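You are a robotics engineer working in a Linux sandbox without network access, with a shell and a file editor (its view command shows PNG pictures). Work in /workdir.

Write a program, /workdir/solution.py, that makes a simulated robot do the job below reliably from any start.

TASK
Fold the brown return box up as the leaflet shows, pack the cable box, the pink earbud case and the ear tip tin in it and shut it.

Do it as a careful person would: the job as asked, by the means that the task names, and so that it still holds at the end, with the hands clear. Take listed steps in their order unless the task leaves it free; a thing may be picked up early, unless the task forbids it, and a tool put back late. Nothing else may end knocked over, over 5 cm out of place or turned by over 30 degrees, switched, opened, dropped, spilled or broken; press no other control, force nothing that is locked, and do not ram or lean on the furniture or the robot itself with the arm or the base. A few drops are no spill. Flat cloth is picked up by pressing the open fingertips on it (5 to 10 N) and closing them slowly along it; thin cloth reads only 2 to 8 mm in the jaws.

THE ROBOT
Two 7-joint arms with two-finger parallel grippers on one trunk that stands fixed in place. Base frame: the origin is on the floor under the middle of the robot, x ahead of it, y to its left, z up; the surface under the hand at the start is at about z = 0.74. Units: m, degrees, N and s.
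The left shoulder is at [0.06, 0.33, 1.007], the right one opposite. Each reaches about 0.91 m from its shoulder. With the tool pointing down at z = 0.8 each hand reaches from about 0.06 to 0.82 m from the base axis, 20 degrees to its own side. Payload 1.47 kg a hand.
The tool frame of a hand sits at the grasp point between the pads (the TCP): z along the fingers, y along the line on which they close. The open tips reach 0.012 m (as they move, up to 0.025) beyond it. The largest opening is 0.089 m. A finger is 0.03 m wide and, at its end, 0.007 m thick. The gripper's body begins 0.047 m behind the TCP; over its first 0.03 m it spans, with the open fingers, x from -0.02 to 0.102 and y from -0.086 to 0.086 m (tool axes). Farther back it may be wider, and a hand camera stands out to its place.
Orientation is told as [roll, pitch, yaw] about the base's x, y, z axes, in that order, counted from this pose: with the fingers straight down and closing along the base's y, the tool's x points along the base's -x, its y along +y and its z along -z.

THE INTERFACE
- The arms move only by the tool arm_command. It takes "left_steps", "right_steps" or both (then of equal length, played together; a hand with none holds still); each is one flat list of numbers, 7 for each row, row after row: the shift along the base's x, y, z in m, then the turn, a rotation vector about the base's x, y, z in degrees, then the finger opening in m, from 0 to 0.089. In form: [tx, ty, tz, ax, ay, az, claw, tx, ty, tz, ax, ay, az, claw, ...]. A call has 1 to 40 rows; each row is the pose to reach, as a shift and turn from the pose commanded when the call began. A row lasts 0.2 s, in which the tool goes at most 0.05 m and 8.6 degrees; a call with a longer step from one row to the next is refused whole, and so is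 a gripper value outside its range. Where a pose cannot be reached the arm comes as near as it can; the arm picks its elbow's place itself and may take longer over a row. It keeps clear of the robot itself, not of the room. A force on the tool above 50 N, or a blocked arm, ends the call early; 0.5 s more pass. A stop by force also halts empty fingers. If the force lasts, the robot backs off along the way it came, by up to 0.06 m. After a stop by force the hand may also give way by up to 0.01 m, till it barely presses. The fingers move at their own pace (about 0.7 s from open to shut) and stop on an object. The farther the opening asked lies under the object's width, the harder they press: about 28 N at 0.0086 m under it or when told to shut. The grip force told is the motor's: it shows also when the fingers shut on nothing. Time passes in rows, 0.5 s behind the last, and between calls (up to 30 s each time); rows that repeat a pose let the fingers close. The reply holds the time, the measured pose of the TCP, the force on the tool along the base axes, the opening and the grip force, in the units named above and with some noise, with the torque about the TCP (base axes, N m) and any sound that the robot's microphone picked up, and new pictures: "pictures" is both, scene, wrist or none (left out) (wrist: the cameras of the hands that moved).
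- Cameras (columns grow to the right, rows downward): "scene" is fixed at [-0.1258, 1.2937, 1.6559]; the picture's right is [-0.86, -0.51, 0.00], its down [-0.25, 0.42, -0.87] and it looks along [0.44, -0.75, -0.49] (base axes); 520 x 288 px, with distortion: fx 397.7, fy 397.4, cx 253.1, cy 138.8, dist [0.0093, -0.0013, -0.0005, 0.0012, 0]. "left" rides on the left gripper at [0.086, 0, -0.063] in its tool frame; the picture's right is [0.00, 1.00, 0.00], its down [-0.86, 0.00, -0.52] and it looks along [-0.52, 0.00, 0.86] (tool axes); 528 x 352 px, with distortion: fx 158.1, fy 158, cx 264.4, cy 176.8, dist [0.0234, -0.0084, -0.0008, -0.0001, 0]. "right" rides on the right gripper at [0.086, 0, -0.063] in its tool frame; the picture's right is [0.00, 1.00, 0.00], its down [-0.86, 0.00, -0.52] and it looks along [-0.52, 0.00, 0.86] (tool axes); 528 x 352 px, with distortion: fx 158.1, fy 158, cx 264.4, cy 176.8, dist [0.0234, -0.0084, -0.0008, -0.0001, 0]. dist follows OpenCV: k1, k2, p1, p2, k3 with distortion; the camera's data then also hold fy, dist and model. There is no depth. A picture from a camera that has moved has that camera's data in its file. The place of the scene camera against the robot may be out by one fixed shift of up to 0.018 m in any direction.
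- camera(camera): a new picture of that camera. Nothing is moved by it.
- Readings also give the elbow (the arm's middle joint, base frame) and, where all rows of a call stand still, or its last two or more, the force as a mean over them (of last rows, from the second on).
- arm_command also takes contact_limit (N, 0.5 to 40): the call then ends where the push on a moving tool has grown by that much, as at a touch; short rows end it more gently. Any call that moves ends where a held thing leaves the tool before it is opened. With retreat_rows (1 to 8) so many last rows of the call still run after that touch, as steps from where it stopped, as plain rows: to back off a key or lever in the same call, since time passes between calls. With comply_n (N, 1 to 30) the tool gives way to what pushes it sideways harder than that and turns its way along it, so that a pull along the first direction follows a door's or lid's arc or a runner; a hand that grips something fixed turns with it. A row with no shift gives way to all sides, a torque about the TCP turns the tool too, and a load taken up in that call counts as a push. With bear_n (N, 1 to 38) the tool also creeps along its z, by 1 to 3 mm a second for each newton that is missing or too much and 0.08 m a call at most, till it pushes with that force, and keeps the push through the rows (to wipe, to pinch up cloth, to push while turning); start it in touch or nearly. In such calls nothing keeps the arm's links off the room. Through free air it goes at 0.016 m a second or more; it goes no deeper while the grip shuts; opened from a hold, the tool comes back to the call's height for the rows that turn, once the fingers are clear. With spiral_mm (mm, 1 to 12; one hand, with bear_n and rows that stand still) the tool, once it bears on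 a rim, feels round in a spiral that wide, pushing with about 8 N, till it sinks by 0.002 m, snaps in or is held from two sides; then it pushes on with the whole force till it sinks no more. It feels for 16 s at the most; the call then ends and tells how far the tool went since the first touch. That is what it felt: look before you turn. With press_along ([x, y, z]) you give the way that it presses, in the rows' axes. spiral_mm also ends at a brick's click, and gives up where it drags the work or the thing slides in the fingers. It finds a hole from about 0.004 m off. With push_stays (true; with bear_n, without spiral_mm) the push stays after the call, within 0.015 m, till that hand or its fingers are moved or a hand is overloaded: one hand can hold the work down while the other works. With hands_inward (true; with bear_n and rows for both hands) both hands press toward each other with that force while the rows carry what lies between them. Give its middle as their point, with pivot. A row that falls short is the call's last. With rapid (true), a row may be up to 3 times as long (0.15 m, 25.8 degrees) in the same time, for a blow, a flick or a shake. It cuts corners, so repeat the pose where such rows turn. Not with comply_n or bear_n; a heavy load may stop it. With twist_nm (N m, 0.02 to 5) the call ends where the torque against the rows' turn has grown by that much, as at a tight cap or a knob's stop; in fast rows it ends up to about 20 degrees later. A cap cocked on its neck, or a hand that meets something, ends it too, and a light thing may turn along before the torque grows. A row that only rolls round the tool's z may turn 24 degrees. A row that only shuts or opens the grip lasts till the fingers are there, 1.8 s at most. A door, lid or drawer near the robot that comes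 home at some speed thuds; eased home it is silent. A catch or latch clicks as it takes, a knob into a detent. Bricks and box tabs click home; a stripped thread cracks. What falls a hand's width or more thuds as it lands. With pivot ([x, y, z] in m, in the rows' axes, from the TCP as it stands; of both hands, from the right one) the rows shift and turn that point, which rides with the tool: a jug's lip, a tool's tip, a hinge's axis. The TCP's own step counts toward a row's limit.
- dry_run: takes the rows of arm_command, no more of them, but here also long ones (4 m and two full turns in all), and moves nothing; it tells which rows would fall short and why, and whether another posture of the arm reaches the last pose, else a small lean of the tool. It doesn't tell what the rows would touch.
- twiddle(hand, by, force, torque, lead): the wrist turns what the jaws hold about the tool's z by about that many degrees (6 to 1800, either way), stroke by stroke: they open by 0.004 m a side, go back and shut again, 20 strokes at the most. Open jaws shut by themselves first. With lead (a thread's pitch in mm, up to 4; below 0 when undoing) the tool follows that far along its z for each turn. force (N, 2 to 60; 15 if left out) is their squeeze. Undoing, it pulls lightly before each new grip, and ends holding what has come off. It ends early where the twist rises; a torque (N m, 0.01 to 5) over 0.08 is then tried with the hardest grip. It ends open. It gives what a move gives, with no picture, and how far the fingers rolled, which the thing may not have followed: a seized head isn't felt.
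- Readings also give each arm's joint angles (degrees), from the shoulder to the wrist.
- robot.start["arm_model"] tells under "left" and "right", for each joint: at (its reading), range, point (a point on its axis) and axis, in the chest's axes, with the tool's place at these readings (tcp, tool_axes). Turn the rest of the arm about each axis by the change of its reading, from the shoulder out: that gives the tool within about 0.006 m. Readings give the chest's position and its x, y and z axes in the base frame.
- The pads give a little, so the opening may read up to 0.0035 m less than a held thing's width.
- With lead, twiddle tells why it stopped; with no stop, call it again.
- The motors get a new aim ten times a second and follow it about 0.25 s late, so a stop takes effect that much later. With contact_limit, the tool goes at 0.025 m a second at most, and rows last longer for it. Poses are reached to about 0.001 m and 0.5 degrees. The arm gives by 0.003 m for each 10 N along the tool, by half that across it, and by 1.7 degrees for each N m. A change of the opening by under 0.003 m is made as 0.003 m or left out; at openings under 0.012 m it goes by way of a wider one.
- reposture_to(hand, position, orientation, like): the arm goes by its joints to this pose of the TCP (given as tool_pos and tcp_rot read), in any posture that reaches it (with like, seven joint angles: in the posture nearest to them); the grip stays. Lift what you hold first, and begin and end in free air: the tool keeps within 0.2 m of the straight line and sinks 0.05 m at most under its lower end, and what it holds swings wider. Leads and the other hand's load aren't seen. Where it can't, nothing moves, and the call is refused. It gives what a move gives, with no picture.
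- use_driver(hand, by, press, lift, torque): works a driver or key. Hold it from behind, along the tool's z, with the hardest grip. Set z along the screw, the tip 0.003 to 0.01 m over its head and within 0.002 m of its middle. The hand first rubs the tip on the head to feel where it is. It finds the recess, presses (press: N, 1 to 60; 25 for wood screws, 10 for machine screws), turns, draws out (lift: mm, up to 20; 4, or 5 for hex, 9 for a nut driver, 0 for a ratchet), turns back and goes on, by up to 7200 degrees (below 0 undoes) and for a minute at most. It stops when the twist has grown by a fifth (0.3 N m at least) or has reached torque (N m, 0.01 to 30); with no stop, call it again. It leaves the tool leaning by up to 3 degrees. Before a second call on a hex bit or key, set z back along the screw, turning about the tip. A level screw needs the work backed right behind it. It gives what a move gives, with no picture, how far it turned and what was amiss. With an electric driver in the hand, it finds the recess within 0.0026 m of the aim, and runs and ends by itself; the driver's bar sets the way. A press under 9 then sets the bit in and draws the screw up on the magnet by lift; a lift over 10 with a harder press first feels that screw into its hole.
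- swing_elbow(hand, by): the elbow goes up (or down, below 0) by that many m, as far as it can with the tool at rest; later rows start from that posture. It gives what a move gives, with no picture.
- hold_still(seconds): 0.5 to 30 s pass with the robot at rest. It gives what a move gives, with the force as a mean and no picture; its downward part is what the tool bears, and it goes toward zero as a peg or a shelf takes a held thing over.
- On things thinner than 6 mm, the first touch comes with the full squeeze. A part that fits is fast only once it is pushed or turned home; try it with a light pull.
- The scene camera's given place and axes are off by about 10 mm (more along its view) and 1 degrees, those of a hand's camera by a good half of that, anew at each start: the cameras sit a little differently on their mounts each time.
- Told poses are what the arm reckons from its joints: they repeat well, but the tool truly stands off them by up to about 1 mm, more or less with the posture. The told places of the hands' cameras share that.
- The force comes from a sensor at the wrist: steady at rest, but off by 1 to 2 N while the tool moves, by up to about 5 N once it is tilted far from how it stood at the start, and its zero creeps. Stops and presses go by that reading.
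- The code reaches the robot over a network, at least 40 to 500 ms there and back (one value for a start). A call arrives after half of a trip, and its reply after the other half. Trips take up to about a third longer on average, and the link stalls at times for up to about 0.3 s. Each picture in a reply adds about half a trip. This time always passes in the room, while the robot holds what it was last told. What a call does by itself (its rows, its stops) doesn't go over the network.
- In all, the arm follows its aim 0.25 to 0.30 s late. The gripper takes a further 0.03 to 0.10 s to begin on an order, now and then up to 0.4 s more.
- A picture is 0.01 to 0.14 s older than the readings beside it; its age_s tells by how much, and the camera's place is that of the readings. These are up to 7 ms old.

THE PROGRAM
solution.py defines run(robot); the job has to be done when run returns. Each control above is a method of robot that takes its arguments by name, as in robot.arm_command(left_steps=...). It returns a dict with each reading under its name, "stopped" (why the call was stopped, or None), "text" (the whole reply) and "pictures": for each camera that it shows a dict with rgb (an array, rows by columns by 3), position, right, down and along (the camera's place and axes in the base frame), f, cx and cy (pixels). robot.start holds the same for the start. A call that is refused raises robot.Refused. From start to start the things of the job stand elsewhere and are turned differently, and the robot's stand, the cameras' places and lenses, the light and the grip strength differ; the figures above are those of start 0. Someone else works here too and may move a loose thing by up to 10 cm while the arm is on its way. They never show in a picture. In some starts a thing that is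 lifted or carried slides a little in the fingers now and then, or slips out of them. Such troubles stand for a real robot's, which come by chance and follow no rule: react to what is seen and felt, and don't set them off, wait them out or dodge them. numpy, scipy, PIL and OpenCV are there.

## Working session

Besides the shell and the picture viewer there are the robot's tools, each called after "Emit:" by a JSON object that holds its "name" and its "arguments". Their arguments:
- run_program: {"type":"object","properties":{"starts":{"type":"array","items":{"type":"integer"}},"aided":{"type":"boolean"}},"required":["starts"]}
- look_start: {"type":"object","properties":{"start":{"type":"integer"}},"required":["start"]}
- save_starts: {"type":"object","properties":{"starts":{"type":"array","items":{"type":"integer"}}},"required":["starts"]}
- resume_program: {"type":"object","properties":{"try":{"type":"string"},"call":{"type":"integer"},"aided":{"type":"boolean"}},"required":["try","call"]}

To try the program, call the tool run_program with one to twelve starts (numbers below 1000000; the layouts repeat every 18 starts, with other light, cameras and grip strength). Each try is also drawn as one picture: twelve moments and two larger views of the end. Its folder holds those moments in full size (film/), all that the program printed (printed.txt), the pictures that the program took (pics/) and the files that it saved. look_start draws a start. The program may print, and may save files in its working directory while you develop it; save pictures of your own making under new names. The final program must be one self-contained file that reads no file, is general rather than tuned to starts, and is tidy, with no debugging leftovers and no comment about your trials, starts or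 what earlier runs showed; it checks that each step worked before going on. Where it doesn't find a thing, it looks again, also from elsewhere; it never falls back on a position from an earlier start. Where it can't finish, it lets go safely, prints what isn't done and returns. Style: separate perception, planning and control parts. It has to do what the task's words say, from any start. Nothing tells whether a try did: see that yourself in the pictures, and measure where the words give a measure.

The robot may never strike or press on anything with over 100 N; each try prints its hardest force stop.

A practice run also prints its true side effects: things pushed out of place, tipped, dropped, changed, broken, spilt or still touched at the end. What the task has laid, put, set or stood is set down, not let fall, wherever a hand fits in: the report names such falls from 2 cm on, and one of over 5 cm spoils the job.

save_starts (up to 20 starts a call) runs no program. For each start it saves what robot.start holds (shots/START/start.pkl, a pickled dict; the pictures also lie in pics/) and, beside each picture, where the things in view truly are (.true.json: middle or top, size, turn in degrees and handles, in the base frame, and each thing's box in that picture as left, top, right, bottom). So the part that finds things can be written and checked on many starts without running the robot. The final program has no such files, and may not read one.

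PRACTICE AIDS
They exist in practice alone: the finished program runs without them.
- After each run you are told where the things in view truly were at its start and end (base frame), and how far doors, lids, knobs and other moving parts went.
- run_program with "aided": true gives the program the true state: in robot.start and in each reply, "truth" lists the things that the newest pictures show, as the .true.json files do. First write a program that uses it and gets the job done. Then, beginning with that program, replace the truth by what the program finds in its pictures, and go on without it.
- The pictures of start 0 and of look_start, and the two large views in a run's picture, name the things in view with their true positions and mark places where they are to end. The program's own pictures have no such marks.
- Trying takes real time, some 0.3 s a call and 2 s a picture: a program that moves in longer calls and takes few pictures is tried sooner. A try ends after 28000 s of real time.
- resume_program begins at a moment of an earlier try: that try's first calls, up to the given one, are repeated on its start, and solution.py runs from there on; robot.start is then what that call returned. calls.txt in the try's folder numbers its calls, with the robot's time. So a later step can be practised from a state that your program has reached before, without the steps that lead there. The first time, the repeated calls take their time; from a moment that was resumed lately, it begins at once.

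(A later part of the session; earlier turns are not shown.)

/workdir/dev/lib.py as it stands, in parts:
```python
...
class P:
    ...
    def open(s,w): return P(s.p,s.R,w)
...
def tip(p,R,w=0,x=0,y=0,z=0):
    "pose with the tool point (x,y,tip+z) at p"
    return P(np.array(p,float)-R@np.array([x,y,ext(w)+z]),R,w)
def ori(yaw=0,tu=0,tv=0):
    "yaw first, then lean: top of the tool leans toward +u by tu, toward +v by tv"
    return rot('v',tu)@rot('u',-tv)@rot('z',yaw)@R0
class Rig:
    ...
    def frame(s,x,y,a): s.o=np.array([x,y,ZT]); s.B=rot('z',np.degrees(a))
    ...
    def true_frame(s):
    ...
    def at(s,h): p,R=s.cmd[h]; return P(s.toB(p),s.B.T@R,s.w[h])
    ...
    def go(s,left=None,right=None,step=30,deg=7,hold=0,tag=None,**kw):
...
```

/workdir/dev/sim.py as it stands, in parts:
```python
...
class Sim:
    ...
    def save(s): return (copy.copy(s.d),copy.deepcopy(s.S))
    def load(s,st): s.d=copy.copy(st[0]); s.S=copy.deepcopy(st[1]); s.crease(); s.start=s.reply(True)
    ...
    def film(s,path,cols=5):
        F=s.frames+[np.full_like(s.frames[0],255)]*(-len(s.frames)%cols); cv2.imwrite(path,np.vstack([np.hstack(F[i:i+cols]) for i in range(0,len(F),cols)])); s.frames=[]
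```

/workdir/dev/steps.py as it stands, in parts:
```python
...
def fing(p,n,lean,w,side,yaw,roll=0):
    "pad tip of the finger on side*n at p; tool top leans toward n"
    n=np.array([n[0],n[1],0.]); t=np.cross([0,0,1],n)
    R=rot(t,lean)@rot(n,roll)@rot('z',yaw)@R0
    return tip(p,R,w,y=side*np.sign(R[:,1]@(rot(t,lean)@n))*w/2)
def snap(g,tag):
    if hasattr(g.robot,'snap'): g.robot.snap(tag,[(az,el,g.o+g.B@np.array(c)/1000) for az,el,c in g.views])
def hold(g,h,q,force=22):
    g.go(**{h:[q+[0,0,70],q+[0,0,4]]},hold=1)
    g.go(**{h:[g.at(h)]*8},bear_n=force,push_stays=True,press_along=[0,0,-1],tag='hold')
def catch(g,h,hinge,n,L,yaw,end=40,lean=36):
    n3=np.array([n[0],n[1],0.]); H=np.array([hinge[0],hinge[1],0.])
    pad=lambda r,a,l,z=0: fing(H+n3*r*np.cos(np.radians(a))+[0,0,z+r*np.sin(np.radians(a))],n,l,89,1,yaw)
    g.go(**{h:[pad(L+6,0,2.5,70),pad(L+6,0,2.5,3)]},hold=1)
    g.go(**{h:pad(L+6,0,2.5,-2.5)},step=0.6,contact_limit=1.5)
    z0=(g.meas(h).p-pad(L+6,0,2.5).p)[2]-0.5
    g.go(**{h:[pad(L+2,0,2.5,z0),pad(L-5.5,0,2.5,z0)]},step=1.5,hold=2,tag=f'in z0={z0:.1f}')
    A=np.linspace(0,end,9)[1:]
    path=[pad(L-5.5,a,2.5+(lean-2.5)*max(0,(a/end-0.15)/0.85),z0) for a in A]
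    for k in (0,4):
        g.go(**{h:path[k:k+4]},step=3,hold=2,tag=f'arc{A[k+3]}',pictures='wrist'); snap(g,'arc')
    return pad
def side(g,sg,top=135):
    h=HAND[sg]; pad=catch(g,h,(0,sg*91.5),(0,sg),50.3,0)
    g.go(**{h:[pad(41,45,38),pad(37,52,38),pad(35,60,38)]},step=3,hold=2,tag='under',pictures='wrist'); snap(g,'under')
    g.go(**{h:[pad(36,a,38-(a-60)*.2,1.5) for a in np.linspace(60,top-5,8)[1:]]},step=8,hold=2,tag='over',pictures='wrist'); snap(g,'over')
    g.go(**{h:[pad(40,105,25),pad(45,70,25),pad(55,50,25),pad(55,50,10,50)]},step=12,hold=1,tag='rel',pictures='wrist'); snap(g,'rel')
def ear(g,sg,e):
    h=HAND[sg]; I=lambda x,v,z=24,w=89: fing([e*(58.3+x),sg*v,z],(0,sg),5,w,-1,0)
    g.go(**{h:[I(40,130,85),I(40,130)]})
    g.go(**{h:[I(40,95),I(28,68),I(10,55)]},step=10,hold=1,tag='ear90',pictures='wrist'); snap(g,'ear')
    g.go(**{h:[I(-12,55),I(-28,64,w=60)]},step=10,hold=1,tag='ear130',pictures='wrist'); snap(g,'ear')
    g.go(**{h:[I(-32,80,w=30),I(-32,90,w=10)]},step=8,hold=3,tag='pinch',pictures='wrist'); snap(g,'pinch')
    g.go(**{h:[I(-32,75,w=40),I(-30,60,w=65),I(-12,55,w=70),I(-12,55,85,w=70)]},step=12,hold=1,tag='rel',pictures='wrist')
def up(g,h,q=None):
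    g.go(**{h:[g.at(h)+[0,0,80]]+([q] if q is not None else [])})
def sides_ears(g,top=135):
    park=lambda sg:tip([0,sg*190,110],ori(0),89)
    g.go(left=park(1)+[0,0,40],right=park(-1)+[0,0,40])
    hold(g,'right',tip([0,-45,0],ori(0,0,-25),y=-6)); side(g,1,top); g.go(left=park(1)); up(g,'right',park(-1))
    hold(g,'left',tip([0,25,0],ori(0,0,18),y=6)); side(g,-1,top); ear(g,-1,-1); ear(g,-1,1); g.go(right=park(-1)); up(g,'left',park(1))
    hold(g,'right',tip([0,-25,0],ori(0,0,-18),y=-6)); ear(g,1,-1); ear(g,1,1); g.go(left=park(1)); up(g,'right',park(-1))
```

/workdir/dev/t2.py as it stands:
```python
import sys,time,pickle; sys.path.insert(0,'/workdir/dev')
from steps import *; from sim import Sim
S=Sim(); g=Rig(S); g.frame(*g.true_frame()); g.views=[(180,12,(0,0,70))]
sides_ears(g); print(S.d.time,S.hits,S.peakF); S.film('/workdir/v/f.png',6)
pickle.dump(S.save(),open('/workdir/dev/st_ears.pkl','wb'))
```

View /workdir/v/f.png

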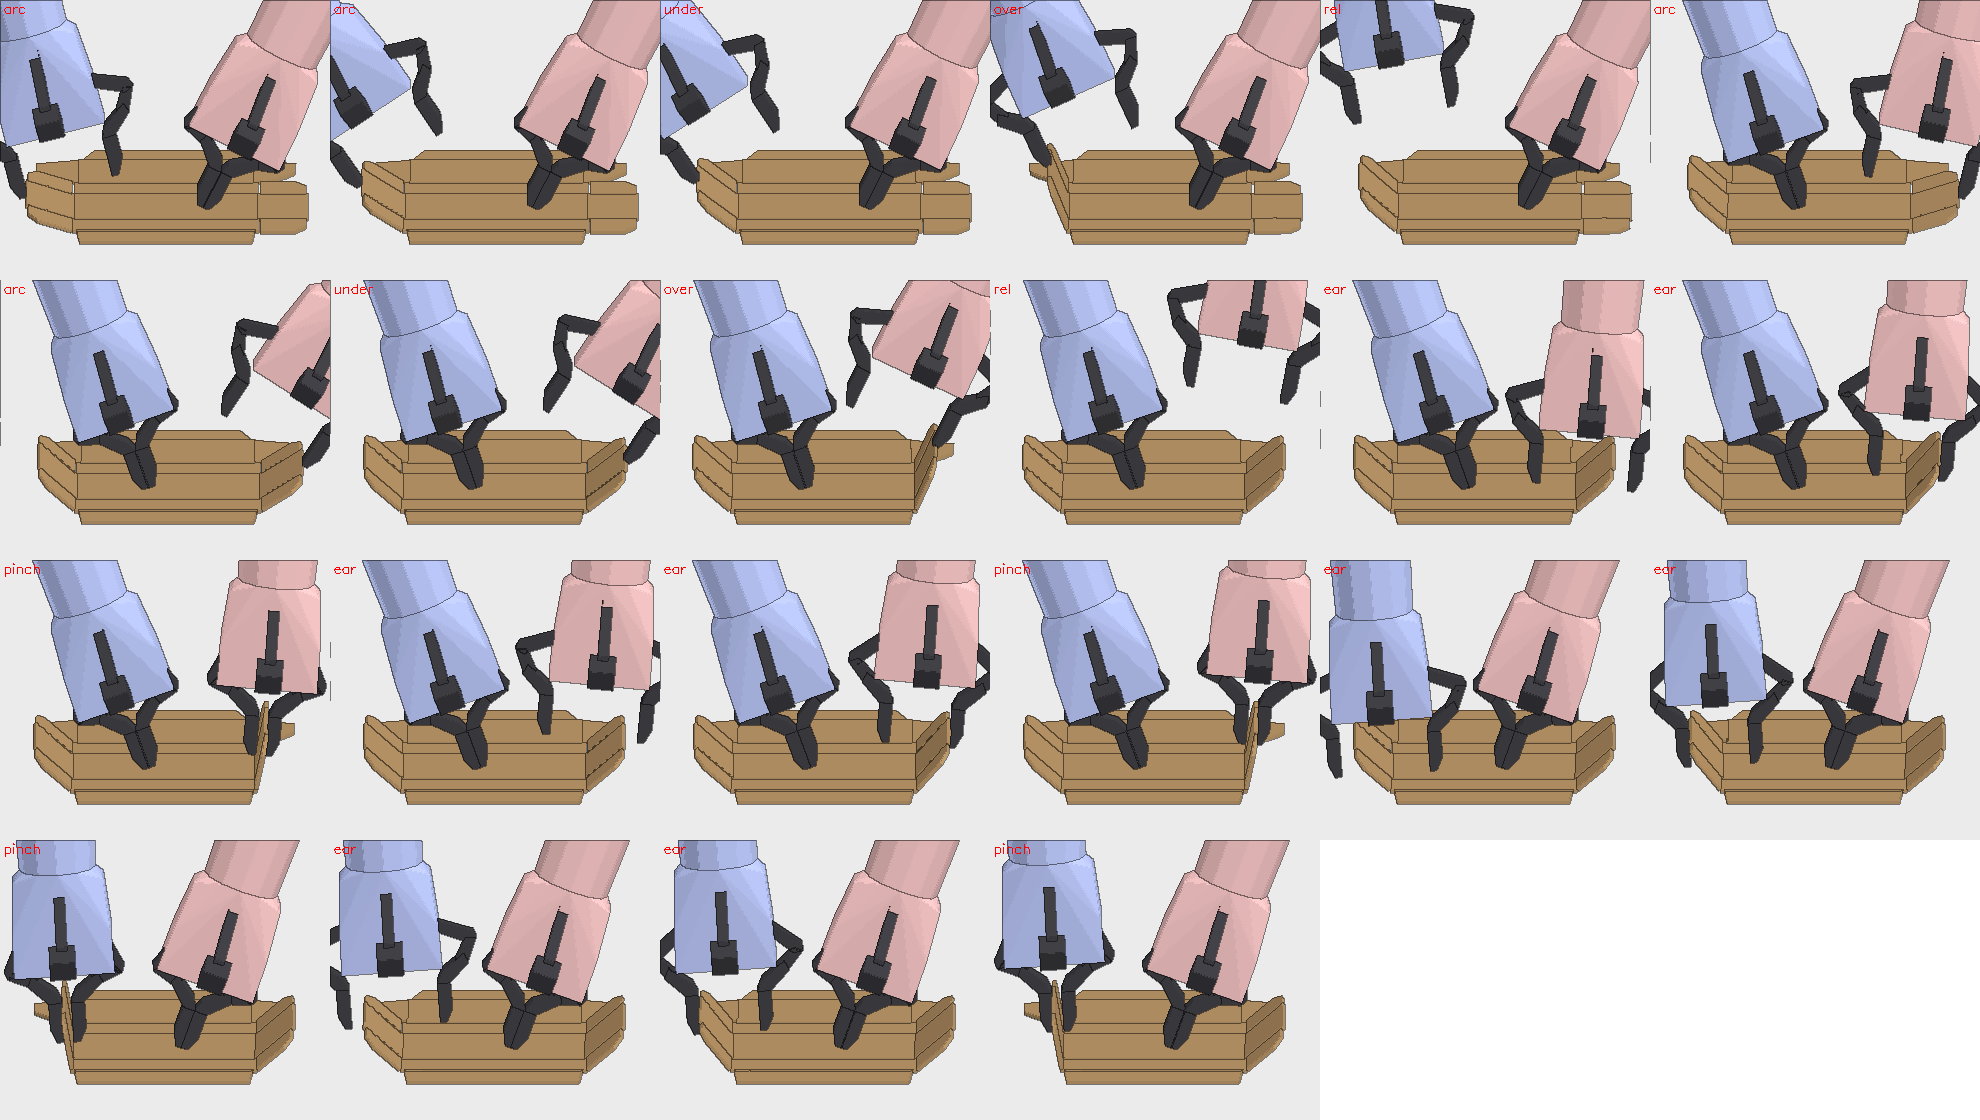

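```bash
cd /workdir; python3 - <<'E'
s=open('dev/steps.py').read()
a=s.index("    A=np.linspace(0,end,9)"); b=s.index("def ear(")
s=s[:a]+'''    A=np.linspace(0,end,9)[1:]
    path=[pad(L-5.5,a,2.5+(lean-2.5)*max(0,(a/end-0.15)/0.85),z0) for a in A]
    g.go(**{h:path},step=3,hold=1,tag=f'arc',pictures='wrist'); snap(g,'arc')
    g.go(**{h:[pad(L-5.5,end*.75,lean,z0),pad(L+4,end*.5,lean+4,z0),pad(L+8,0,38,7)]},step=6,hold=1,tag=f'off',pictures='wrist'); snap(g,'off')
    return pad
def side(g,sg,top=135):
    h=HAND[sg]; pad=catch(g,h,(0,sg*91.5),(0,sg),50.3,0,42,18)
    g.go(**{h:[pad(42,0,38,6.5),pad(40,20,38),pad(38,35,38),pad(36,55,38)]},step=4,hold=1,tag='under',pictures='wrist'); snap(g,'under')
    g.go(**{h:[pad(36,a,38-(a-60)*.2,1.5) for a in np.linspace(60,top-5,8)[1:]]},step=8,hold=2,tag='over',pictures='wrist'); snap(g,'over')
    g.go(**{h:[pad(40,105,25),pad(45,70,25),pad(55,50,25),pad(55,50,10,50)]},step=12,hold=1,tag='rel',pictures='wrist')
'''+s[b:]
s=s.replace("(0,sg),5,w,-1,0)","(0,sg),12,w,-1,0)").replace("z=24,w=89:","z=26,w=89:")
s=s.replace("[0,-45,0],ori(0,0,-25)","[0,-20,0],ori(0,0,-22)").replace("[0,25,0],ori(0,0,18)","[0,25,0],ori(0,0,20)").replace("[0,-25,0],ori(0,0,-18)","[0,-25,0],ori(0,0,-20)")
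s=s.replace("def up(g,h,q=None):\n    g.go(**{h:[g.at(h)+[0,0,80]]","def up(g,h,q=None):\n    g.go(**{h:[g.at(h)+[0,0,90]]")
open('dev/steps.py','w').write(s)
E
time python3 dev/t2.py
```

```text
#3 hold: R err[0.0, 0.0, -1.1] F[0.0, -4.1, 22.0] w0.0 
#6 in z0=-0.1: L err[0.0, 5.1, 0.6] F[0.1, 8.9, 2.5] w89.1 
#7 arc: L err[-0.0, 5.8, -0.1] F[0.1, 8.9, 3.0] w89.1 LS=36 | box [0, 0, 1] yaw -0 tilt 0
#8 off: L err[-0.0, -0.1, -0.0] F[0.0, 0.0, 0.0] w88.9 LS=19 | box [0, 0, 1] yaw -0 tilt 0
#9 under: L err[-0.0, 1.6, -0.7] F[-0.4, 2.0, -1.5] w89.0 LS=53 | box [0, 0, 1] yaw -0 tilt 0
#10 !! force passed its limit
#10 over: L err[0.0, 27.0, 16.3] F[0.2, 8.1, 5.0] w89.0 LS=83 | box [0, -4, 1] yaw 0 tilt 0
#11 rel: L err[-0.0, -2.0, -1.1] F[0.0, 0.0, 0.0] w88.9 LS=47 | box [0, -4, 1] yaw -0 tilt 0
#15 hold: L err[-0.0, -2.0, -1.1] F[0.0, 3.6, 21.9] w0.0 
#18 in z0=-0.7: R err[0.0, -8.0, 1.9] F[0.1, -14.8, 6.8] w89.2 
#19 arc: R err[0.0, -8.1, 0.2] F[0.2, -11.9, 5.4] w89.2 LS=47 RS=37 | box [0, -3, 1] yaw -0 tilt 0
#20 off: R err[-0.0, -0.0, -0.1] F[0.0, 0.0, 0.0] w88.9 LS=47 RS=19 | box [0, -3, 1] yaw -0 tilt 0
#21 under: R err[0.0, -2.0, -1.1] F[0.1, -3.2, -0.8] w89.0 LS=47 RS=55 | box [0, -2, 1] yaw -0 tilt 0
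#22 !! force passed its limit
#22 over: R err[-0.0, -26.7, 14.6] F[0.1, -7.8, 3.6] w89.0 LS=47 RS=87 | box [0, 1, 1] yaw -0 tilt 0
#23 rel: R err[0.0, 1.8, -0.9] F[0.0, 0.0, 0.0] w88.9 LS=47 RS=49 | box [0, 1, 1] yaw -0 tilt 0
#25 !! force passed its limit
#25 ear90: R err[-32.1, -70.4, 8.6] F[-0.3, -2.9, 3.0] w89.0 LS=47 RS=41 RF=-3 | box [2, 6, 1] yaw -2 tilt 0
#26 !! force passed its limit
#26 ear130: R err[-66.6, -68.4, 5.1] F[-0.2, -2.9, 3.4] w89.0 LS=47 RS=49 | box [2, 6, 1] yaw -2 tilt 0
#27 pinch: R err[-1.7, -1.4, -1.1] F[-2.0, -3.0, -0.9] w9.5 LS=47 RS=98 | box [5, 6, 1] yaw -1 tilt 0
#28 rel: R err[-0.4, 0.5, -0.7] F[0.0, 0.0, 0.0] w70.0 LS=47 RS=73 | box [2, 7, 1] yaw -2 tilt 0
#30 ear90: R err[14.8, -14.0, 3.7] F[24.0, -29.0, 15.1] w87.8 LS=42 RS=131 LF=1 RF=-4 RB=13 FW=3 BW=-9 LID=6 | box [-3, 12, 4] yaw -3 tilt 2
#31 ear130: R err[2.4, -2.1, -0.3] F[4.0, -4.8, 1.7] w59.5 LS=47 RS=127 | box [-8, 18, 1] yaw -4 tilt 0
#32 pinch: R err[-0.3, -0.1, -0.8] F[0.2, -0.9, -0.6] w9.8 LS=47 RS=87 | box [-8, 18, 1] yaw -4 tilt 0
#33 rel: R err[-0.4, 0.5, -0.7] F[0.0, 0.0, 0.0] w70.0 LS=47 RS=73 | box [-5, 17, 1] yaw -2 tilt 0
#37 hold: R err[-0.3, -4.3, -1.0] F[0.2, -10.1, 20.5] w0.0 
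#39 ear90: L err[-0.4, 0.4, -6.8] F[-0.6, 0.4, 0.7] w89.0 LS=47 RS=65 | box [-5, 19, 1] yaw -2 tilt 0
#40 ear130: L err[-0.4, 0.6, -7.3] F[-0.5, 1.2, -0.2] w60.1 LS=68 RS=65 | box [-5, 19, 1] yaw -2 tilt 0
#41 pinch: L err[-2.0, 8.8, -9.3] F[-3.3, 13.0, -5.1] w12.3 LS=88 RS=69 RW=1 | box [-5, 17, 4] yaw -2 tilt 2
#42 rel: L err[-0.0, 0.1, -7.1] F[0.0, 0.0, 0.0] w70.0 LS=47 RS=66 | box [-5, 18, 1] yaw -2 tilt 0
#44 ear90: L err[0.4, 0.4, -6.8] F[0.6, 0.4, 0.7] w89.0 LS=47 RS=66 | box [-5, 18, 1] yaw -2 tilt 0
#45 ear130: L err[0.5, 0.3, -7.3] F[1.0, 0.8, -0.6] w60.1 LS=65 RS=66 | box [-5, 18, 1] yaw -2 tilt 0
#46 pinch: L err[0.5, 6.9, -9.2] F[0.5, 10.1, -4.9] w11.8 LS=84 RS=70 RW=1 | box [-6, 16, 4] yaw -1 tilt 1
#47 rel: L err[-0.0, 0.1, -7.1] F[0.0, 0.0, 0.0] w70.0 LS=47 RS=68 | box [-6, 16, 1] yaw -2 tilt 0
109.7999999999255 {'r:g10~right side', 'l:g8~left side', 'r:g9~right side', 'r:g5~finger', 'l:g9~finger'} 52.75445487193515
real	0m27.833s
user	0m27.722s
sys	0m0.272s
```

View /workdir/v/f.png

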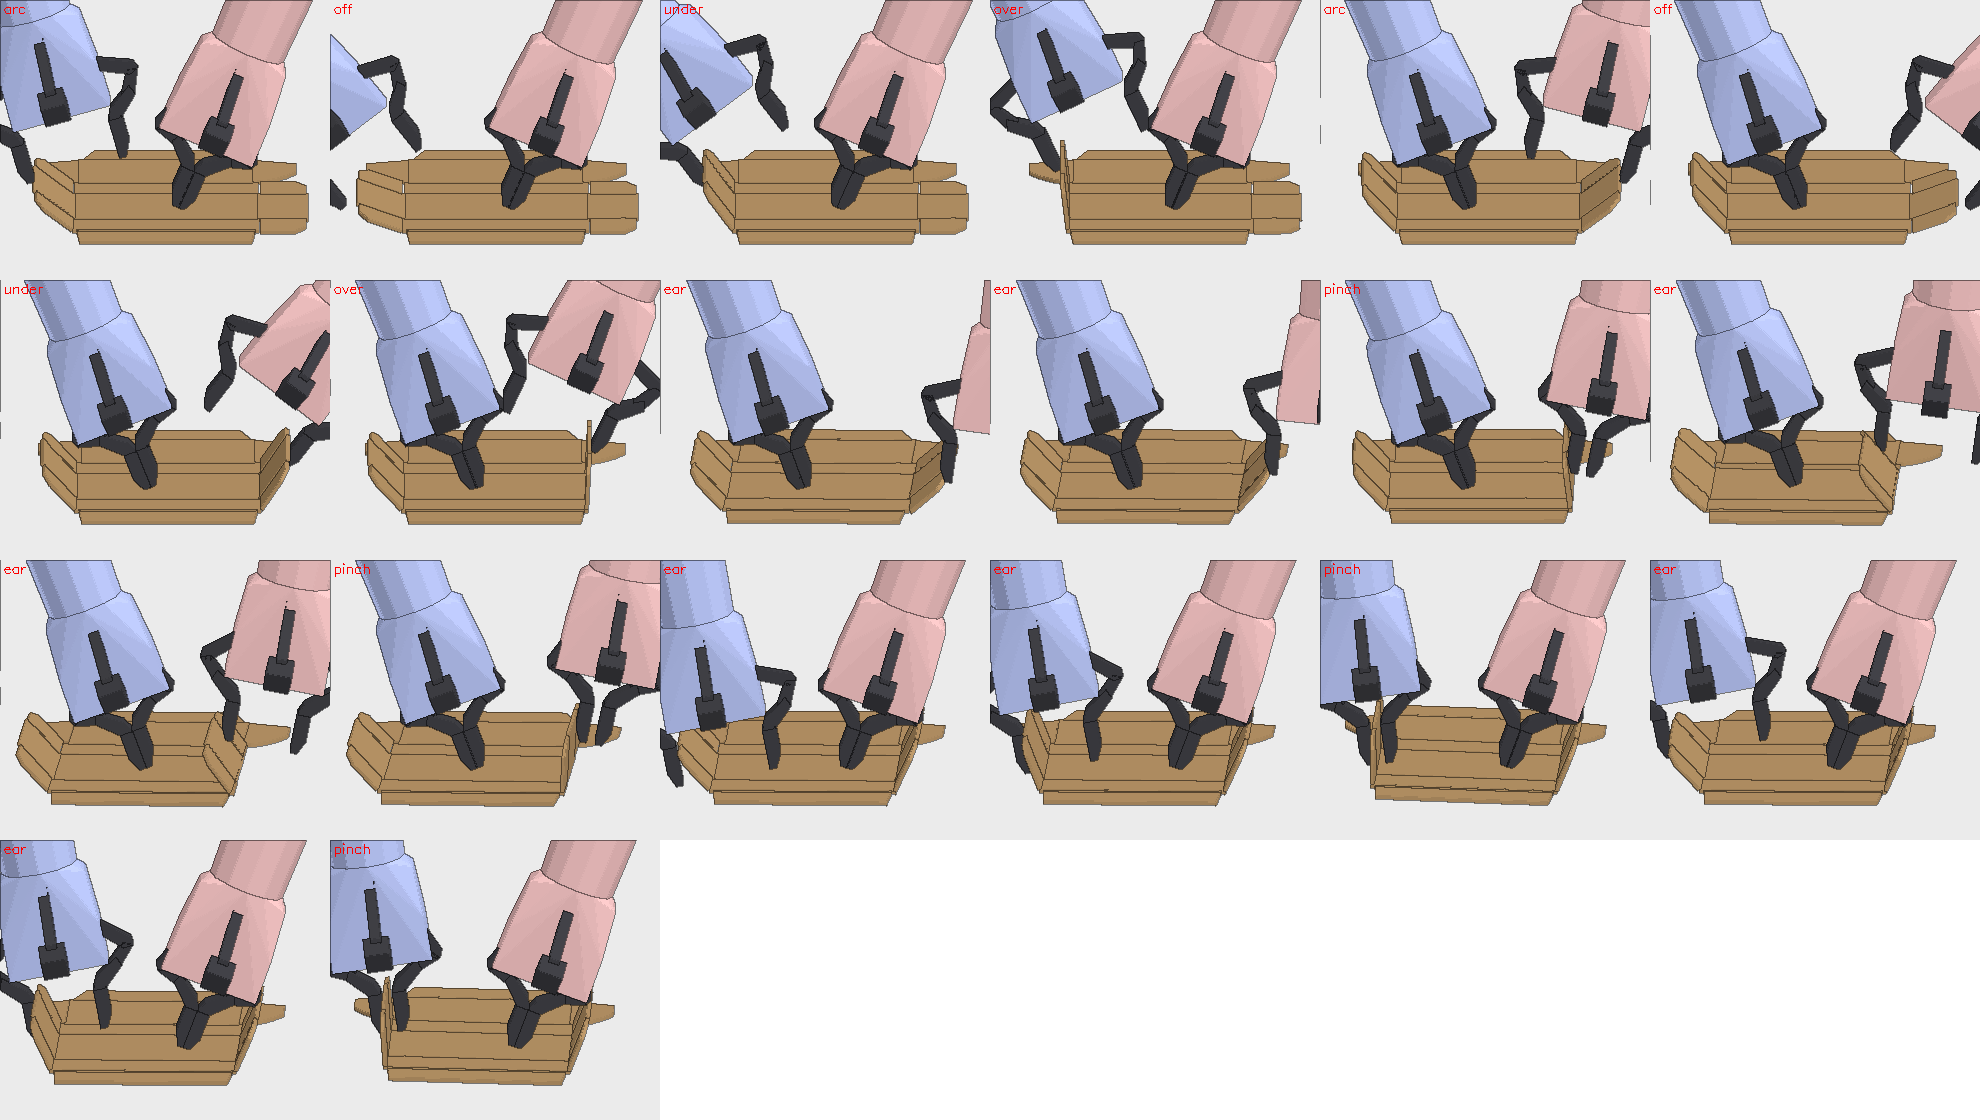

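```bash
cd /workdir; python3 - <<'E'
s=open('dev/steps.py').read()
s=s.replace("pad=lambda r,a,l,z=0: fing(H+n3*r*np.cos(np.radians(a))+[0,0,z+r*np.sin(np.radians(a))],n,l,89,1,yaw)","pad=lambda r,a,l,z=0,w=89: fing(H+n3*r*np.cos(np.radians(a))+[0,0,z+r*np.sin(np.radians(a))],n,l,w,1,yaw)")
s=s.replace("pad(L+8,0,38,7)]","pad(L+8,0,38,7),pad(L+8,0,38,7,36)]").replace("step=6,hold=1,tag=f'off'","step=6,hold=2,tag=f'off'")
s=s.replace("h=HAND[sg]; pad=catch(g,h,(0,sg*91.5),(0,sg),50.3,0,42,18)","h=HAND[sg]; pad0=catch(g,h,(0,sg*91.5),(0,sg),50.3,0,42,18); pad=lambda r,a,l,z=0:pad0(r,a,l,z,36)")
s=s.replace("pad(55,50,10,50)]","pad(55,50,25,50)]")
open('dev/steps.py','w').write(s)
E
time python3 dev/t2.py
```

```text
#3 hold: R err[0.0, 0.0, -1.1] F[0.0, -4.1, 22.0] w0.0 
#6 in z0=-0.1: L err[0.0, 5.1, 0.6] F[0.1, 8.9, 2.5] w89.1 
#7 arc: L err[-0.0, 5.8, -0.1] F[0.1, 8.9, 3.0] w89.1 LS=36 | box [0, 0, 1] yaw -0 tilt 0
#8 off: L err[-0.0, -0.0, -0.0] F[0.0, 0.0, 0.0] w36.0 LS=19 | box [0, 0, 1] yaw -0 tilt 0
#9 under: L err[-0.0, 1.5, -0.6] F[0.1, 2.9, 0.4] w36.4 LS=52 | box [0, 0, 1] yaw -0 tilt 0
#10 over: L err[-0.0, 1.5, 0.9] F[-0.2, 3.1, 3.5] w36.3 LS=129 | box [0, 0, 1] yaw -0 tilt 0
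#11 rel: L err[-0.0, -0.0, -0.1] F[0.0, 0.0, 0.0] w36.0 LS=67 | box [0, 0, 1] yaw -0 tilt 0
#15 hold: L err[0.0, -0.0, -1.1] F[0.0, 3.7, 22.2] w0.0 
#18 in z0=-0.7: R err[0.0, -5.4, 1.3] F[0.1, -10.0, 4.7] w89.1 
#19 arc: R err[0.0, -6.4, -0.2] F[0.2, -9.5, 3.3] w89.1 LS=67 RS=36 | box [0, 0, 1] yaw -0 tilt 0
#20 off: R err[-0.0, -0.0, -0.1] F[0.0, 0.0, 0.0] w36.0 LS=67 RS=18 | box [0, 0, 1] yaw -0 tilt 0
#21 under: R err[0.0, -1.6, -0.7] F[0.1, -2.7, 0.0] w36.4 LS=67 RS=53 | box [0, 0, 1] yaw -0 tilt 0
#22 over: R err[0.0, -1.7, 0.7] F[0.2, -3.1, 3.5] w36.3 LS=67 RS=129 | box [0, 0, 1] yaw -0 tilt 0
#23 rel: R err[-0.0, -0.1, -0.2] F[0.0, 0.0, 0.0] w36.0 LS=67 RS=67 | box [0, 0, 1] yaw -0 tilt 0
#25 ear90: R err[-16.9, -16.1, 5.8] F[-26.5, -32.1, 19.6] w87.8 LS=67 RS=123 RF=20 RB=-5 FW=-11 WT=7 IW=1 BW=3 | box [5, 7, 5] yaw 0 tilt 3
#26 !! force passed its limit
#26 ear130: R err[-43.1, -19.5, -1.7] F[-1.3, -11.5, 5.2] w78.6 LS=67 RS=110 RF=17 RB=-1 FW=-5 WT=3 BW=1 | box [11, 12, 3] yaw 2 tilt 1
#27 pinch: R err[-1.2, 3.4, -1.4] F[-1.5, -2.4, -0.6] w9.6 LS=67 RS=100 RF=5 | box [10, 11, 1] yaw 2 tilt 0
#28 rel: R err[-0.3, 4.8, -1.1] F[0.0, 0.0, 0.0] w70.0 LS=67 RS=73 RF=5 | box [4, 13, 1] yaw -1 tilt 0
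#30 ear90: R err[4.0, 0.2, 0.0] F[6.1, -9.5, 4.4] w88.7 LS=67 RS=139 RF=-1 | box [0, 18, 1] yaw -2 tilt 0
#31 ear130: R err[2.8, 2.6, -0.6] F[4.3, -4.4, 2.2] w59.6 LS=67 RS=130 | box [0, 18, 1] yaw -2 tilt 0
#32 pinch: R err[-0.2, 4.1, -1.2] F[0.1, -1.2, 0.1] w9.8 LS=67 RS=90 RF=5 | box [0, 18, 1] yaw -2 tilt 0
#33 rel: R err[-0.3, 4.8, -1.1] F[0.0, 0.0, 0.0] w70.0 LS=67 RS=73 RF=5 | box [2, 19, 1] yaw -0 tilt 0
#37 hold: R err[-0.3, 4.1, -1.2] F[-0.2, -4.5, 21.0] w0.0 
#39 !! force passed its limit
#39 ear90: L err[-28.5, 64.7, 18.0] F[0.8, 1.7, 6.6] w89.0 LS=78 RS=66 LF=2 RF=5 | box [2, 20, 1] yaw -0 tilt 0
#40 !! force passed its limit
#40 ear130: L err[-48.2, 33.1, 8.4] F[0.4, 0.8, 3.8] w89.0 LS=92 RS=66 LF=53 RF=5 | box [2, 20, 1] yaw -0 tilt 0
#41 !! force passed its limit
#41 pinch: L err[-45.8, 11.0, 15.5] F[0.5, -0.0, 5.3] w41.7 LS=92 RS=66 LF=54 RF=5 | box [2, 20, 1] yaw -0 tilt 0
#42 rel: L err[-1.0, 0.8, -1.3] F[0.0, 0.0, 0.0] w70.0 LS=67 RS=67 LF=28 RF=5 | box [3, 20, 1] yaw -0 tilt 0
#44 !! force passed its limit
#44 ear90: L err[28.2, 72.8, 18.1] F[-0.2, 1.9, 5.1] w89.0 LS=69 RS=67 LF=28 RF=5 | box [3, 20, 1] yaw -1 tilt 0
#45 !! force passed its limit
#45 ear130: L err[46.6, 38.7, 10.3] F[-0.1, 1.1, 3.9] w89.0 LS=92 RS=67 LF=28 RF=5 LB=75 | box [2, 20, 1] yaw -0 tilt 0
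#46 !! force passed its limit
#46 pinch: L err[45.6, 18.6, 16.6] F[1.9, -0.8, 5.0] w45.4 LS=92 RS=67 LF=28 RF=5 LB=74 | box [2, 20, 1] yaw -0 tilt 0
#47 !! force passed its limit
#47 rel: L err[18.4, 18.8, -26.5] F[1.8, -0.3, 3.6] w34.2 LS=92 RS=67 LF=28 RF=5 LB=82 | box [2, 19, 1] yaw -0 tilt 0
108.39999999992877 {'r:g10~right side', 'r:g9~right side'} 66.06222098217586
real	0m26.646s
user	0m26.575s
sys	0m0.248s
```

View /workdir/v/f.png

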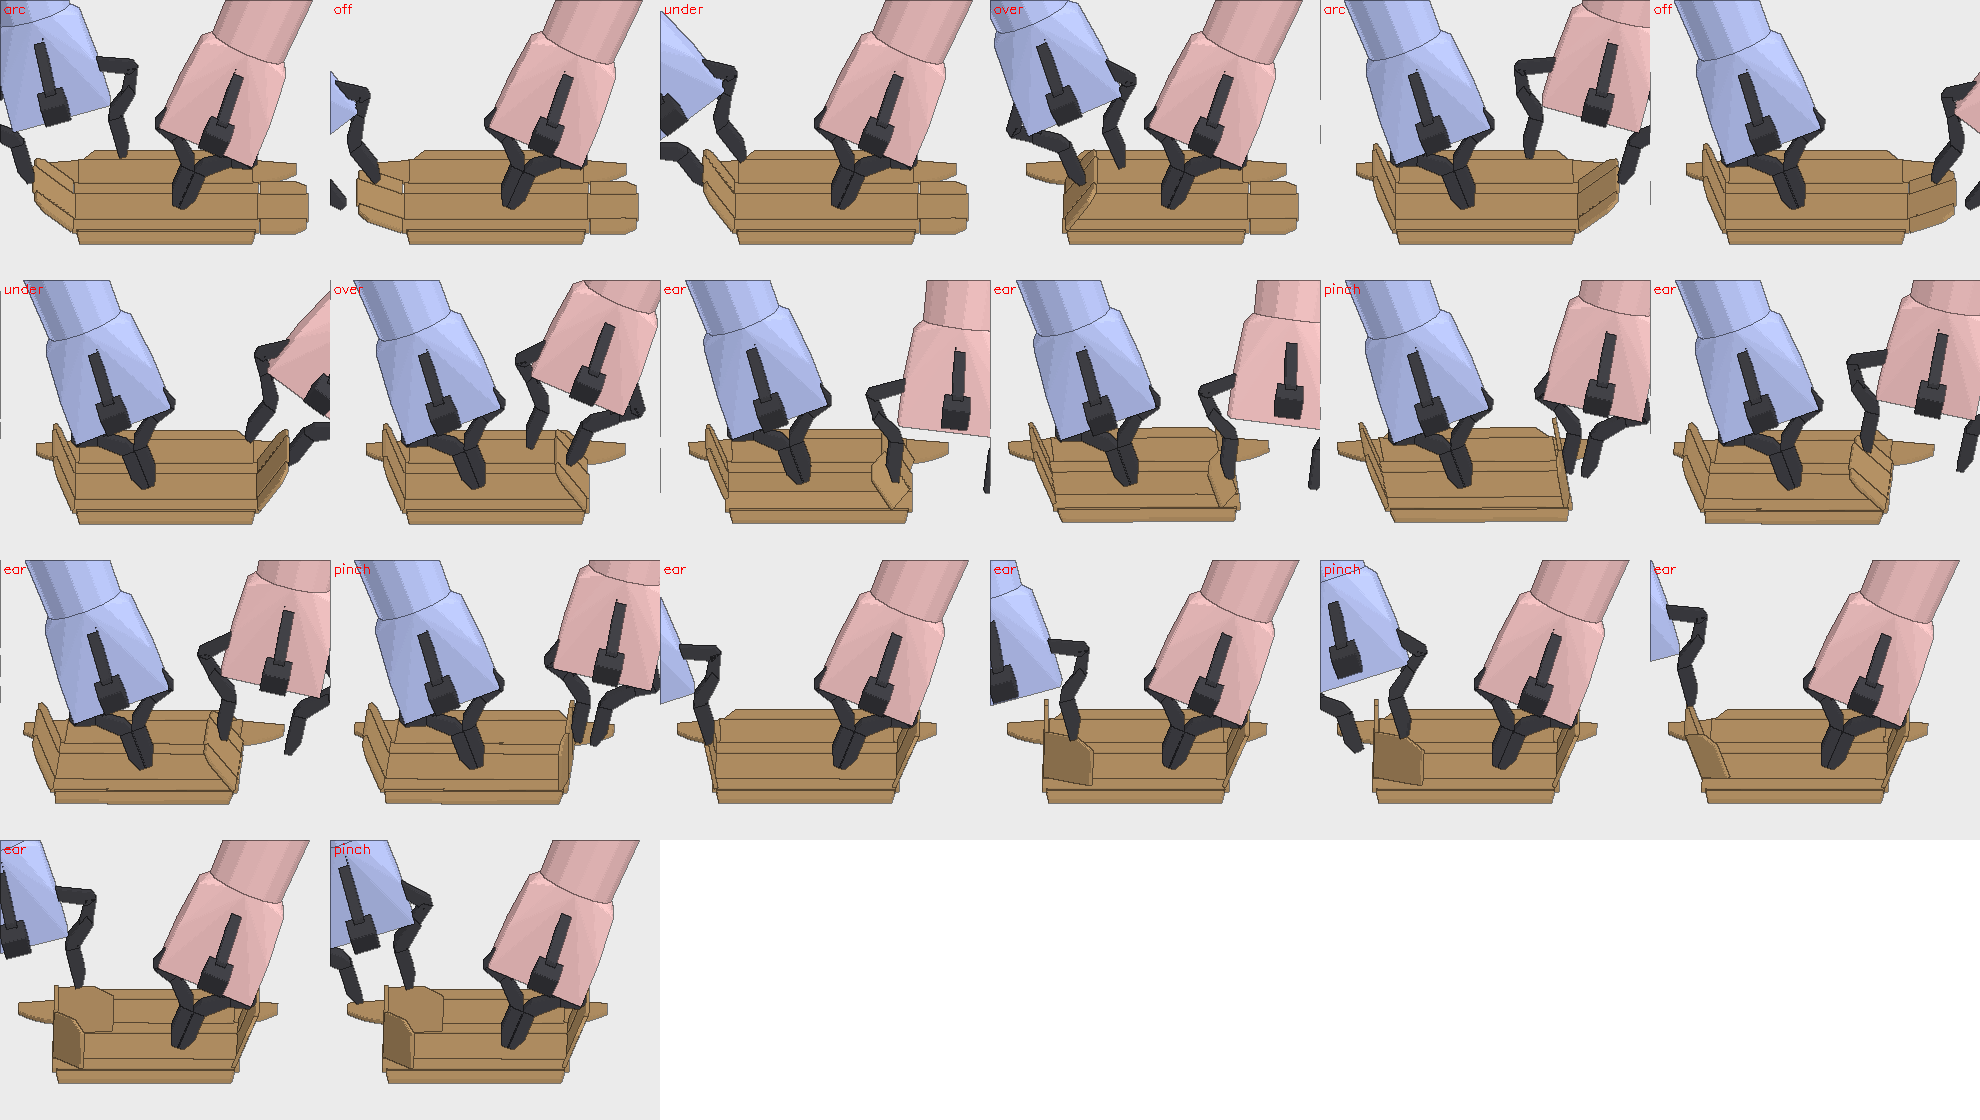

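```bash
cd /workdir; python3 - <<'E'
s=open('dev/steps.py').read()
a=s.index("def ear("); b=s.index("def up(")
s=s[:a]+'''def ear(g,sg,e):
    h=HAND[sg]; I=lambda x,v,z,l,w: fing([e*(58.3+x),sg*v,z],(0,sg),l,w,-1,0)
    g.go(**{h:[I(61,150,75,25,0),I(61,128,10,25,0)]})
    arc=[I(46*np.cos(a)+16,106-46*np.sin(a),10+10*a/1.57,25,0) for a in np.radians([0,20,40,60,80])]
    g.go(**{h:arc},step=10,hold=1,tag='ear80',pictures='wrist'); snap(g,'ear')
    g.go(**{h:[I(22,58,24,18,30),I(20,56,28,8,75),I(5,56,28,8,75),I(-14,58,28,8,70),I(-28,68,28,8,52)]},step=10,hold=1,tag='ear130',pictures='wrist'); snap(g,'ear')
    g.go(**{h:[I(-32,82,27,8,28),I(-32,91,26,8,9)]},step=8,hold=3,tag='pinch',pictures='wrist'); snap(g,'pinch')
    g.go(**{h:[I(-32,75,28,8,42),I(-28,62,30,8,62),I(-14,58,50,8,65),I(-14,58,85,8,65)]},step=12,hold=1,tag='rel',pictures='wrist')
'''+s[b:]
a=s.index("def sides_ears(")
s=s[:a]+'''park=lambda sg,w=89:tip([0,sg*190,110],ori(0),w)
def sides(g,top=135):
    g.go(left=park(1)+[0,0,40],right=park(-1)+[0,0,40])
    hold(g,'right',tip([0,-20,0],ori(0,0,-22),y=-6)); side(g,1,top); g.go(left=park(1)); up(g,'right',park(-1))
    hold(g,'left',tip([0,25,0],ori(0,0,20),y=6)); side(g,-1,top)
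def ears(g):
    ear(g,-1,-1); ear(g,-1,1); g.go(right=park(-1)); up(g,'left',park(1))
    hold(g,'right',tip([0,-25,0],ori(0,0,-20),y=-6)); ear(g,1,-1); ear(g,1,1); g.go(left=park(1)); up(g,'right',park(-1))
'''
open('dev/steps.py','w').write(s)
E
cat > dev/t2.py <<'E'
import sys,time,pickle,os; sys.path.insert(0,'/workdir/dev')
import steps; from steps import *; from sim import Sim
# usage: t2.py from_state to_state views cols 'code'
S=Sim(**eval(os.environ.get('KW','{}'))); a,b,v,cols,code=sys.argv[1:]
if a!='-': st,cmd,w=pickle.load(open(f'/workdir/dev/st_{a}.pkl','rb')); S.load(st)
g=Rig(S); g.frame(*g.true_frame()); g.views=eval(v)
if a!='-': g.cmd=cmd; g.w=w
exec(code); print(round(S.d.time),S.hits,round(S.peakF)); 
if S.frames: S.film('/workdir/v/f.png',int(cols))
pickle.dump((S.save(),g.cmd,g.w),open(f'/workdir/dev/st_{b}.pkl','wb'))
E
python3 dev/t2.py - sides '[(180,12,(0,0,70))]' 6 'sides(g)' | tail -1;  python3 dev/t2.py sides ears '[(180,25,(0,0,70))]' 6 'ears(g)'
```

```text
59 set() 23
#2 ear80: R err[-0.5, -0.5, -0.2] F[-0.7, -0.7, -0.0] w0.0 LS=67 RS=76 RF=79 | box [0, 0, 1] yaw 0 tilt 0
#3 ear130: R err[-1.2, 0.2, -0.2] F[-1.7, 0.4, -0.1] w52.0 LS=67 RS=62 RF=143 | box [0, 0, 1] yaw 0 tilt 0
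#4 pinch: R err[-0.9, 0.4, -0.5] F[-1.2, 0.6, -1.7] w9.5 LS=67 RS=78 RF=174 | box [0, 0, 1] yaw 0 tilt 0
#5 rel: R err[0.0, -0.1, -0.2] F[0.0, 0.0, 0.0] w65.0 LS=67 RS=67 RF=91 | box [0, 0, 1] yaw 0 tilt 0
#7 ear80: R err[0.5, -0.5, -0.3] F[0.7, -1.0, -0.2] w0.0 LS=67 RS=76 RF=91 RB=80 | box [0, 0, 1] yaw 0 tilt 0
#8 ear130: R err[1.2, 0.2, -0.2] F[1.7, 0.4, -0.1] w52.0 LS=67 RS=62 RF=91 RB=143 | box [0, 0, 1] yaw 0 tilt 0
#9 pinch: R err[1.0, 0.4, -0.6] F[1.5, 0.7, -1.6] w9.5 LS=67 RS=78 RF=91 RB=174 | box [0, 0, 1] yaw -0 tilt 0
#10 rel: R err[-0.0, -0.1, -0.2] F[0.0, 0.0, 0.0] w65.0 LS=67 RS=67 RF=91 RB=91 | box [0, 0, 1] yaw -0 tilt 0
#14 hold: R err[0.0, -0.0, -1.1] F[0.0, -3.6, 22.2] w0.0 
#16 ear80: L err[-0.5, 0.3, -7.0] F[-0.7, 1.0, -0.2] w0.0 LS=75 RS=67 LF=79 RF=91 RB=91 | box [0, 0, 1] yaw -0 tilt 0
#17 ear130: L err[-1.2, -0.3, -7.0] F[-1.7, -0.6, -0.0] w52.1 LS=62 RS=67 LF=145 RF=91 RB=91 | box [0, 1, 1] yaw -0 tilt 0
#18 pinch: L err[-0.6, -0.5, -7.2] F[-0.7, -0.6, -0.1] w9.5 LS=78 RS=67 LF=175 RF=91 RB=91 | box [0, 1, 1] yaw -0 tilt 0
#19 rel: L err[0.0, 0.0, -7.1] F[0.0, 0.0, 0.0] w65.0 LS=67 RS=67 LF=91 RF=91 RB=91 | box [0, 1, 1] yaw -0 tilt 0
#21 ear80: L err[0.5, 0.6, -7.1] F[0.8, 1.0, -0.1] w0.0 LS=76 RS=67 LF=91 RF=91 LB=80 RB=91 | box [0, 0, 1] yaw -1 tilt 0
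#22 ear130: L err[1.3, -0.3, -7.0] F[1.8, -0.5, -0.1] w52.1 LS=63 RS=67 LF=91 RF=91 LB=147 RB=91 | box [0, 0, 1] yaw -1 tilt 0
#23 pinch: L err[0.8, -0.7, -7.2] F[0.5, -1.1, -2.1] w9.5 LS=77 RS=67 LF=91 RF=91 LB=176 RB=91 | box [0, 0, 1] yaw -1 tilt 0
#24 rel: L err[-0.0, 0.0, -7.1] F[0.0, 0.0, 0.0] w65.0 LS=67 RS=67 LF=91 RF=91 LB=92 RB=91 | box [0, 0, 1] yaw -1 tilt 0
116 set() 24
```

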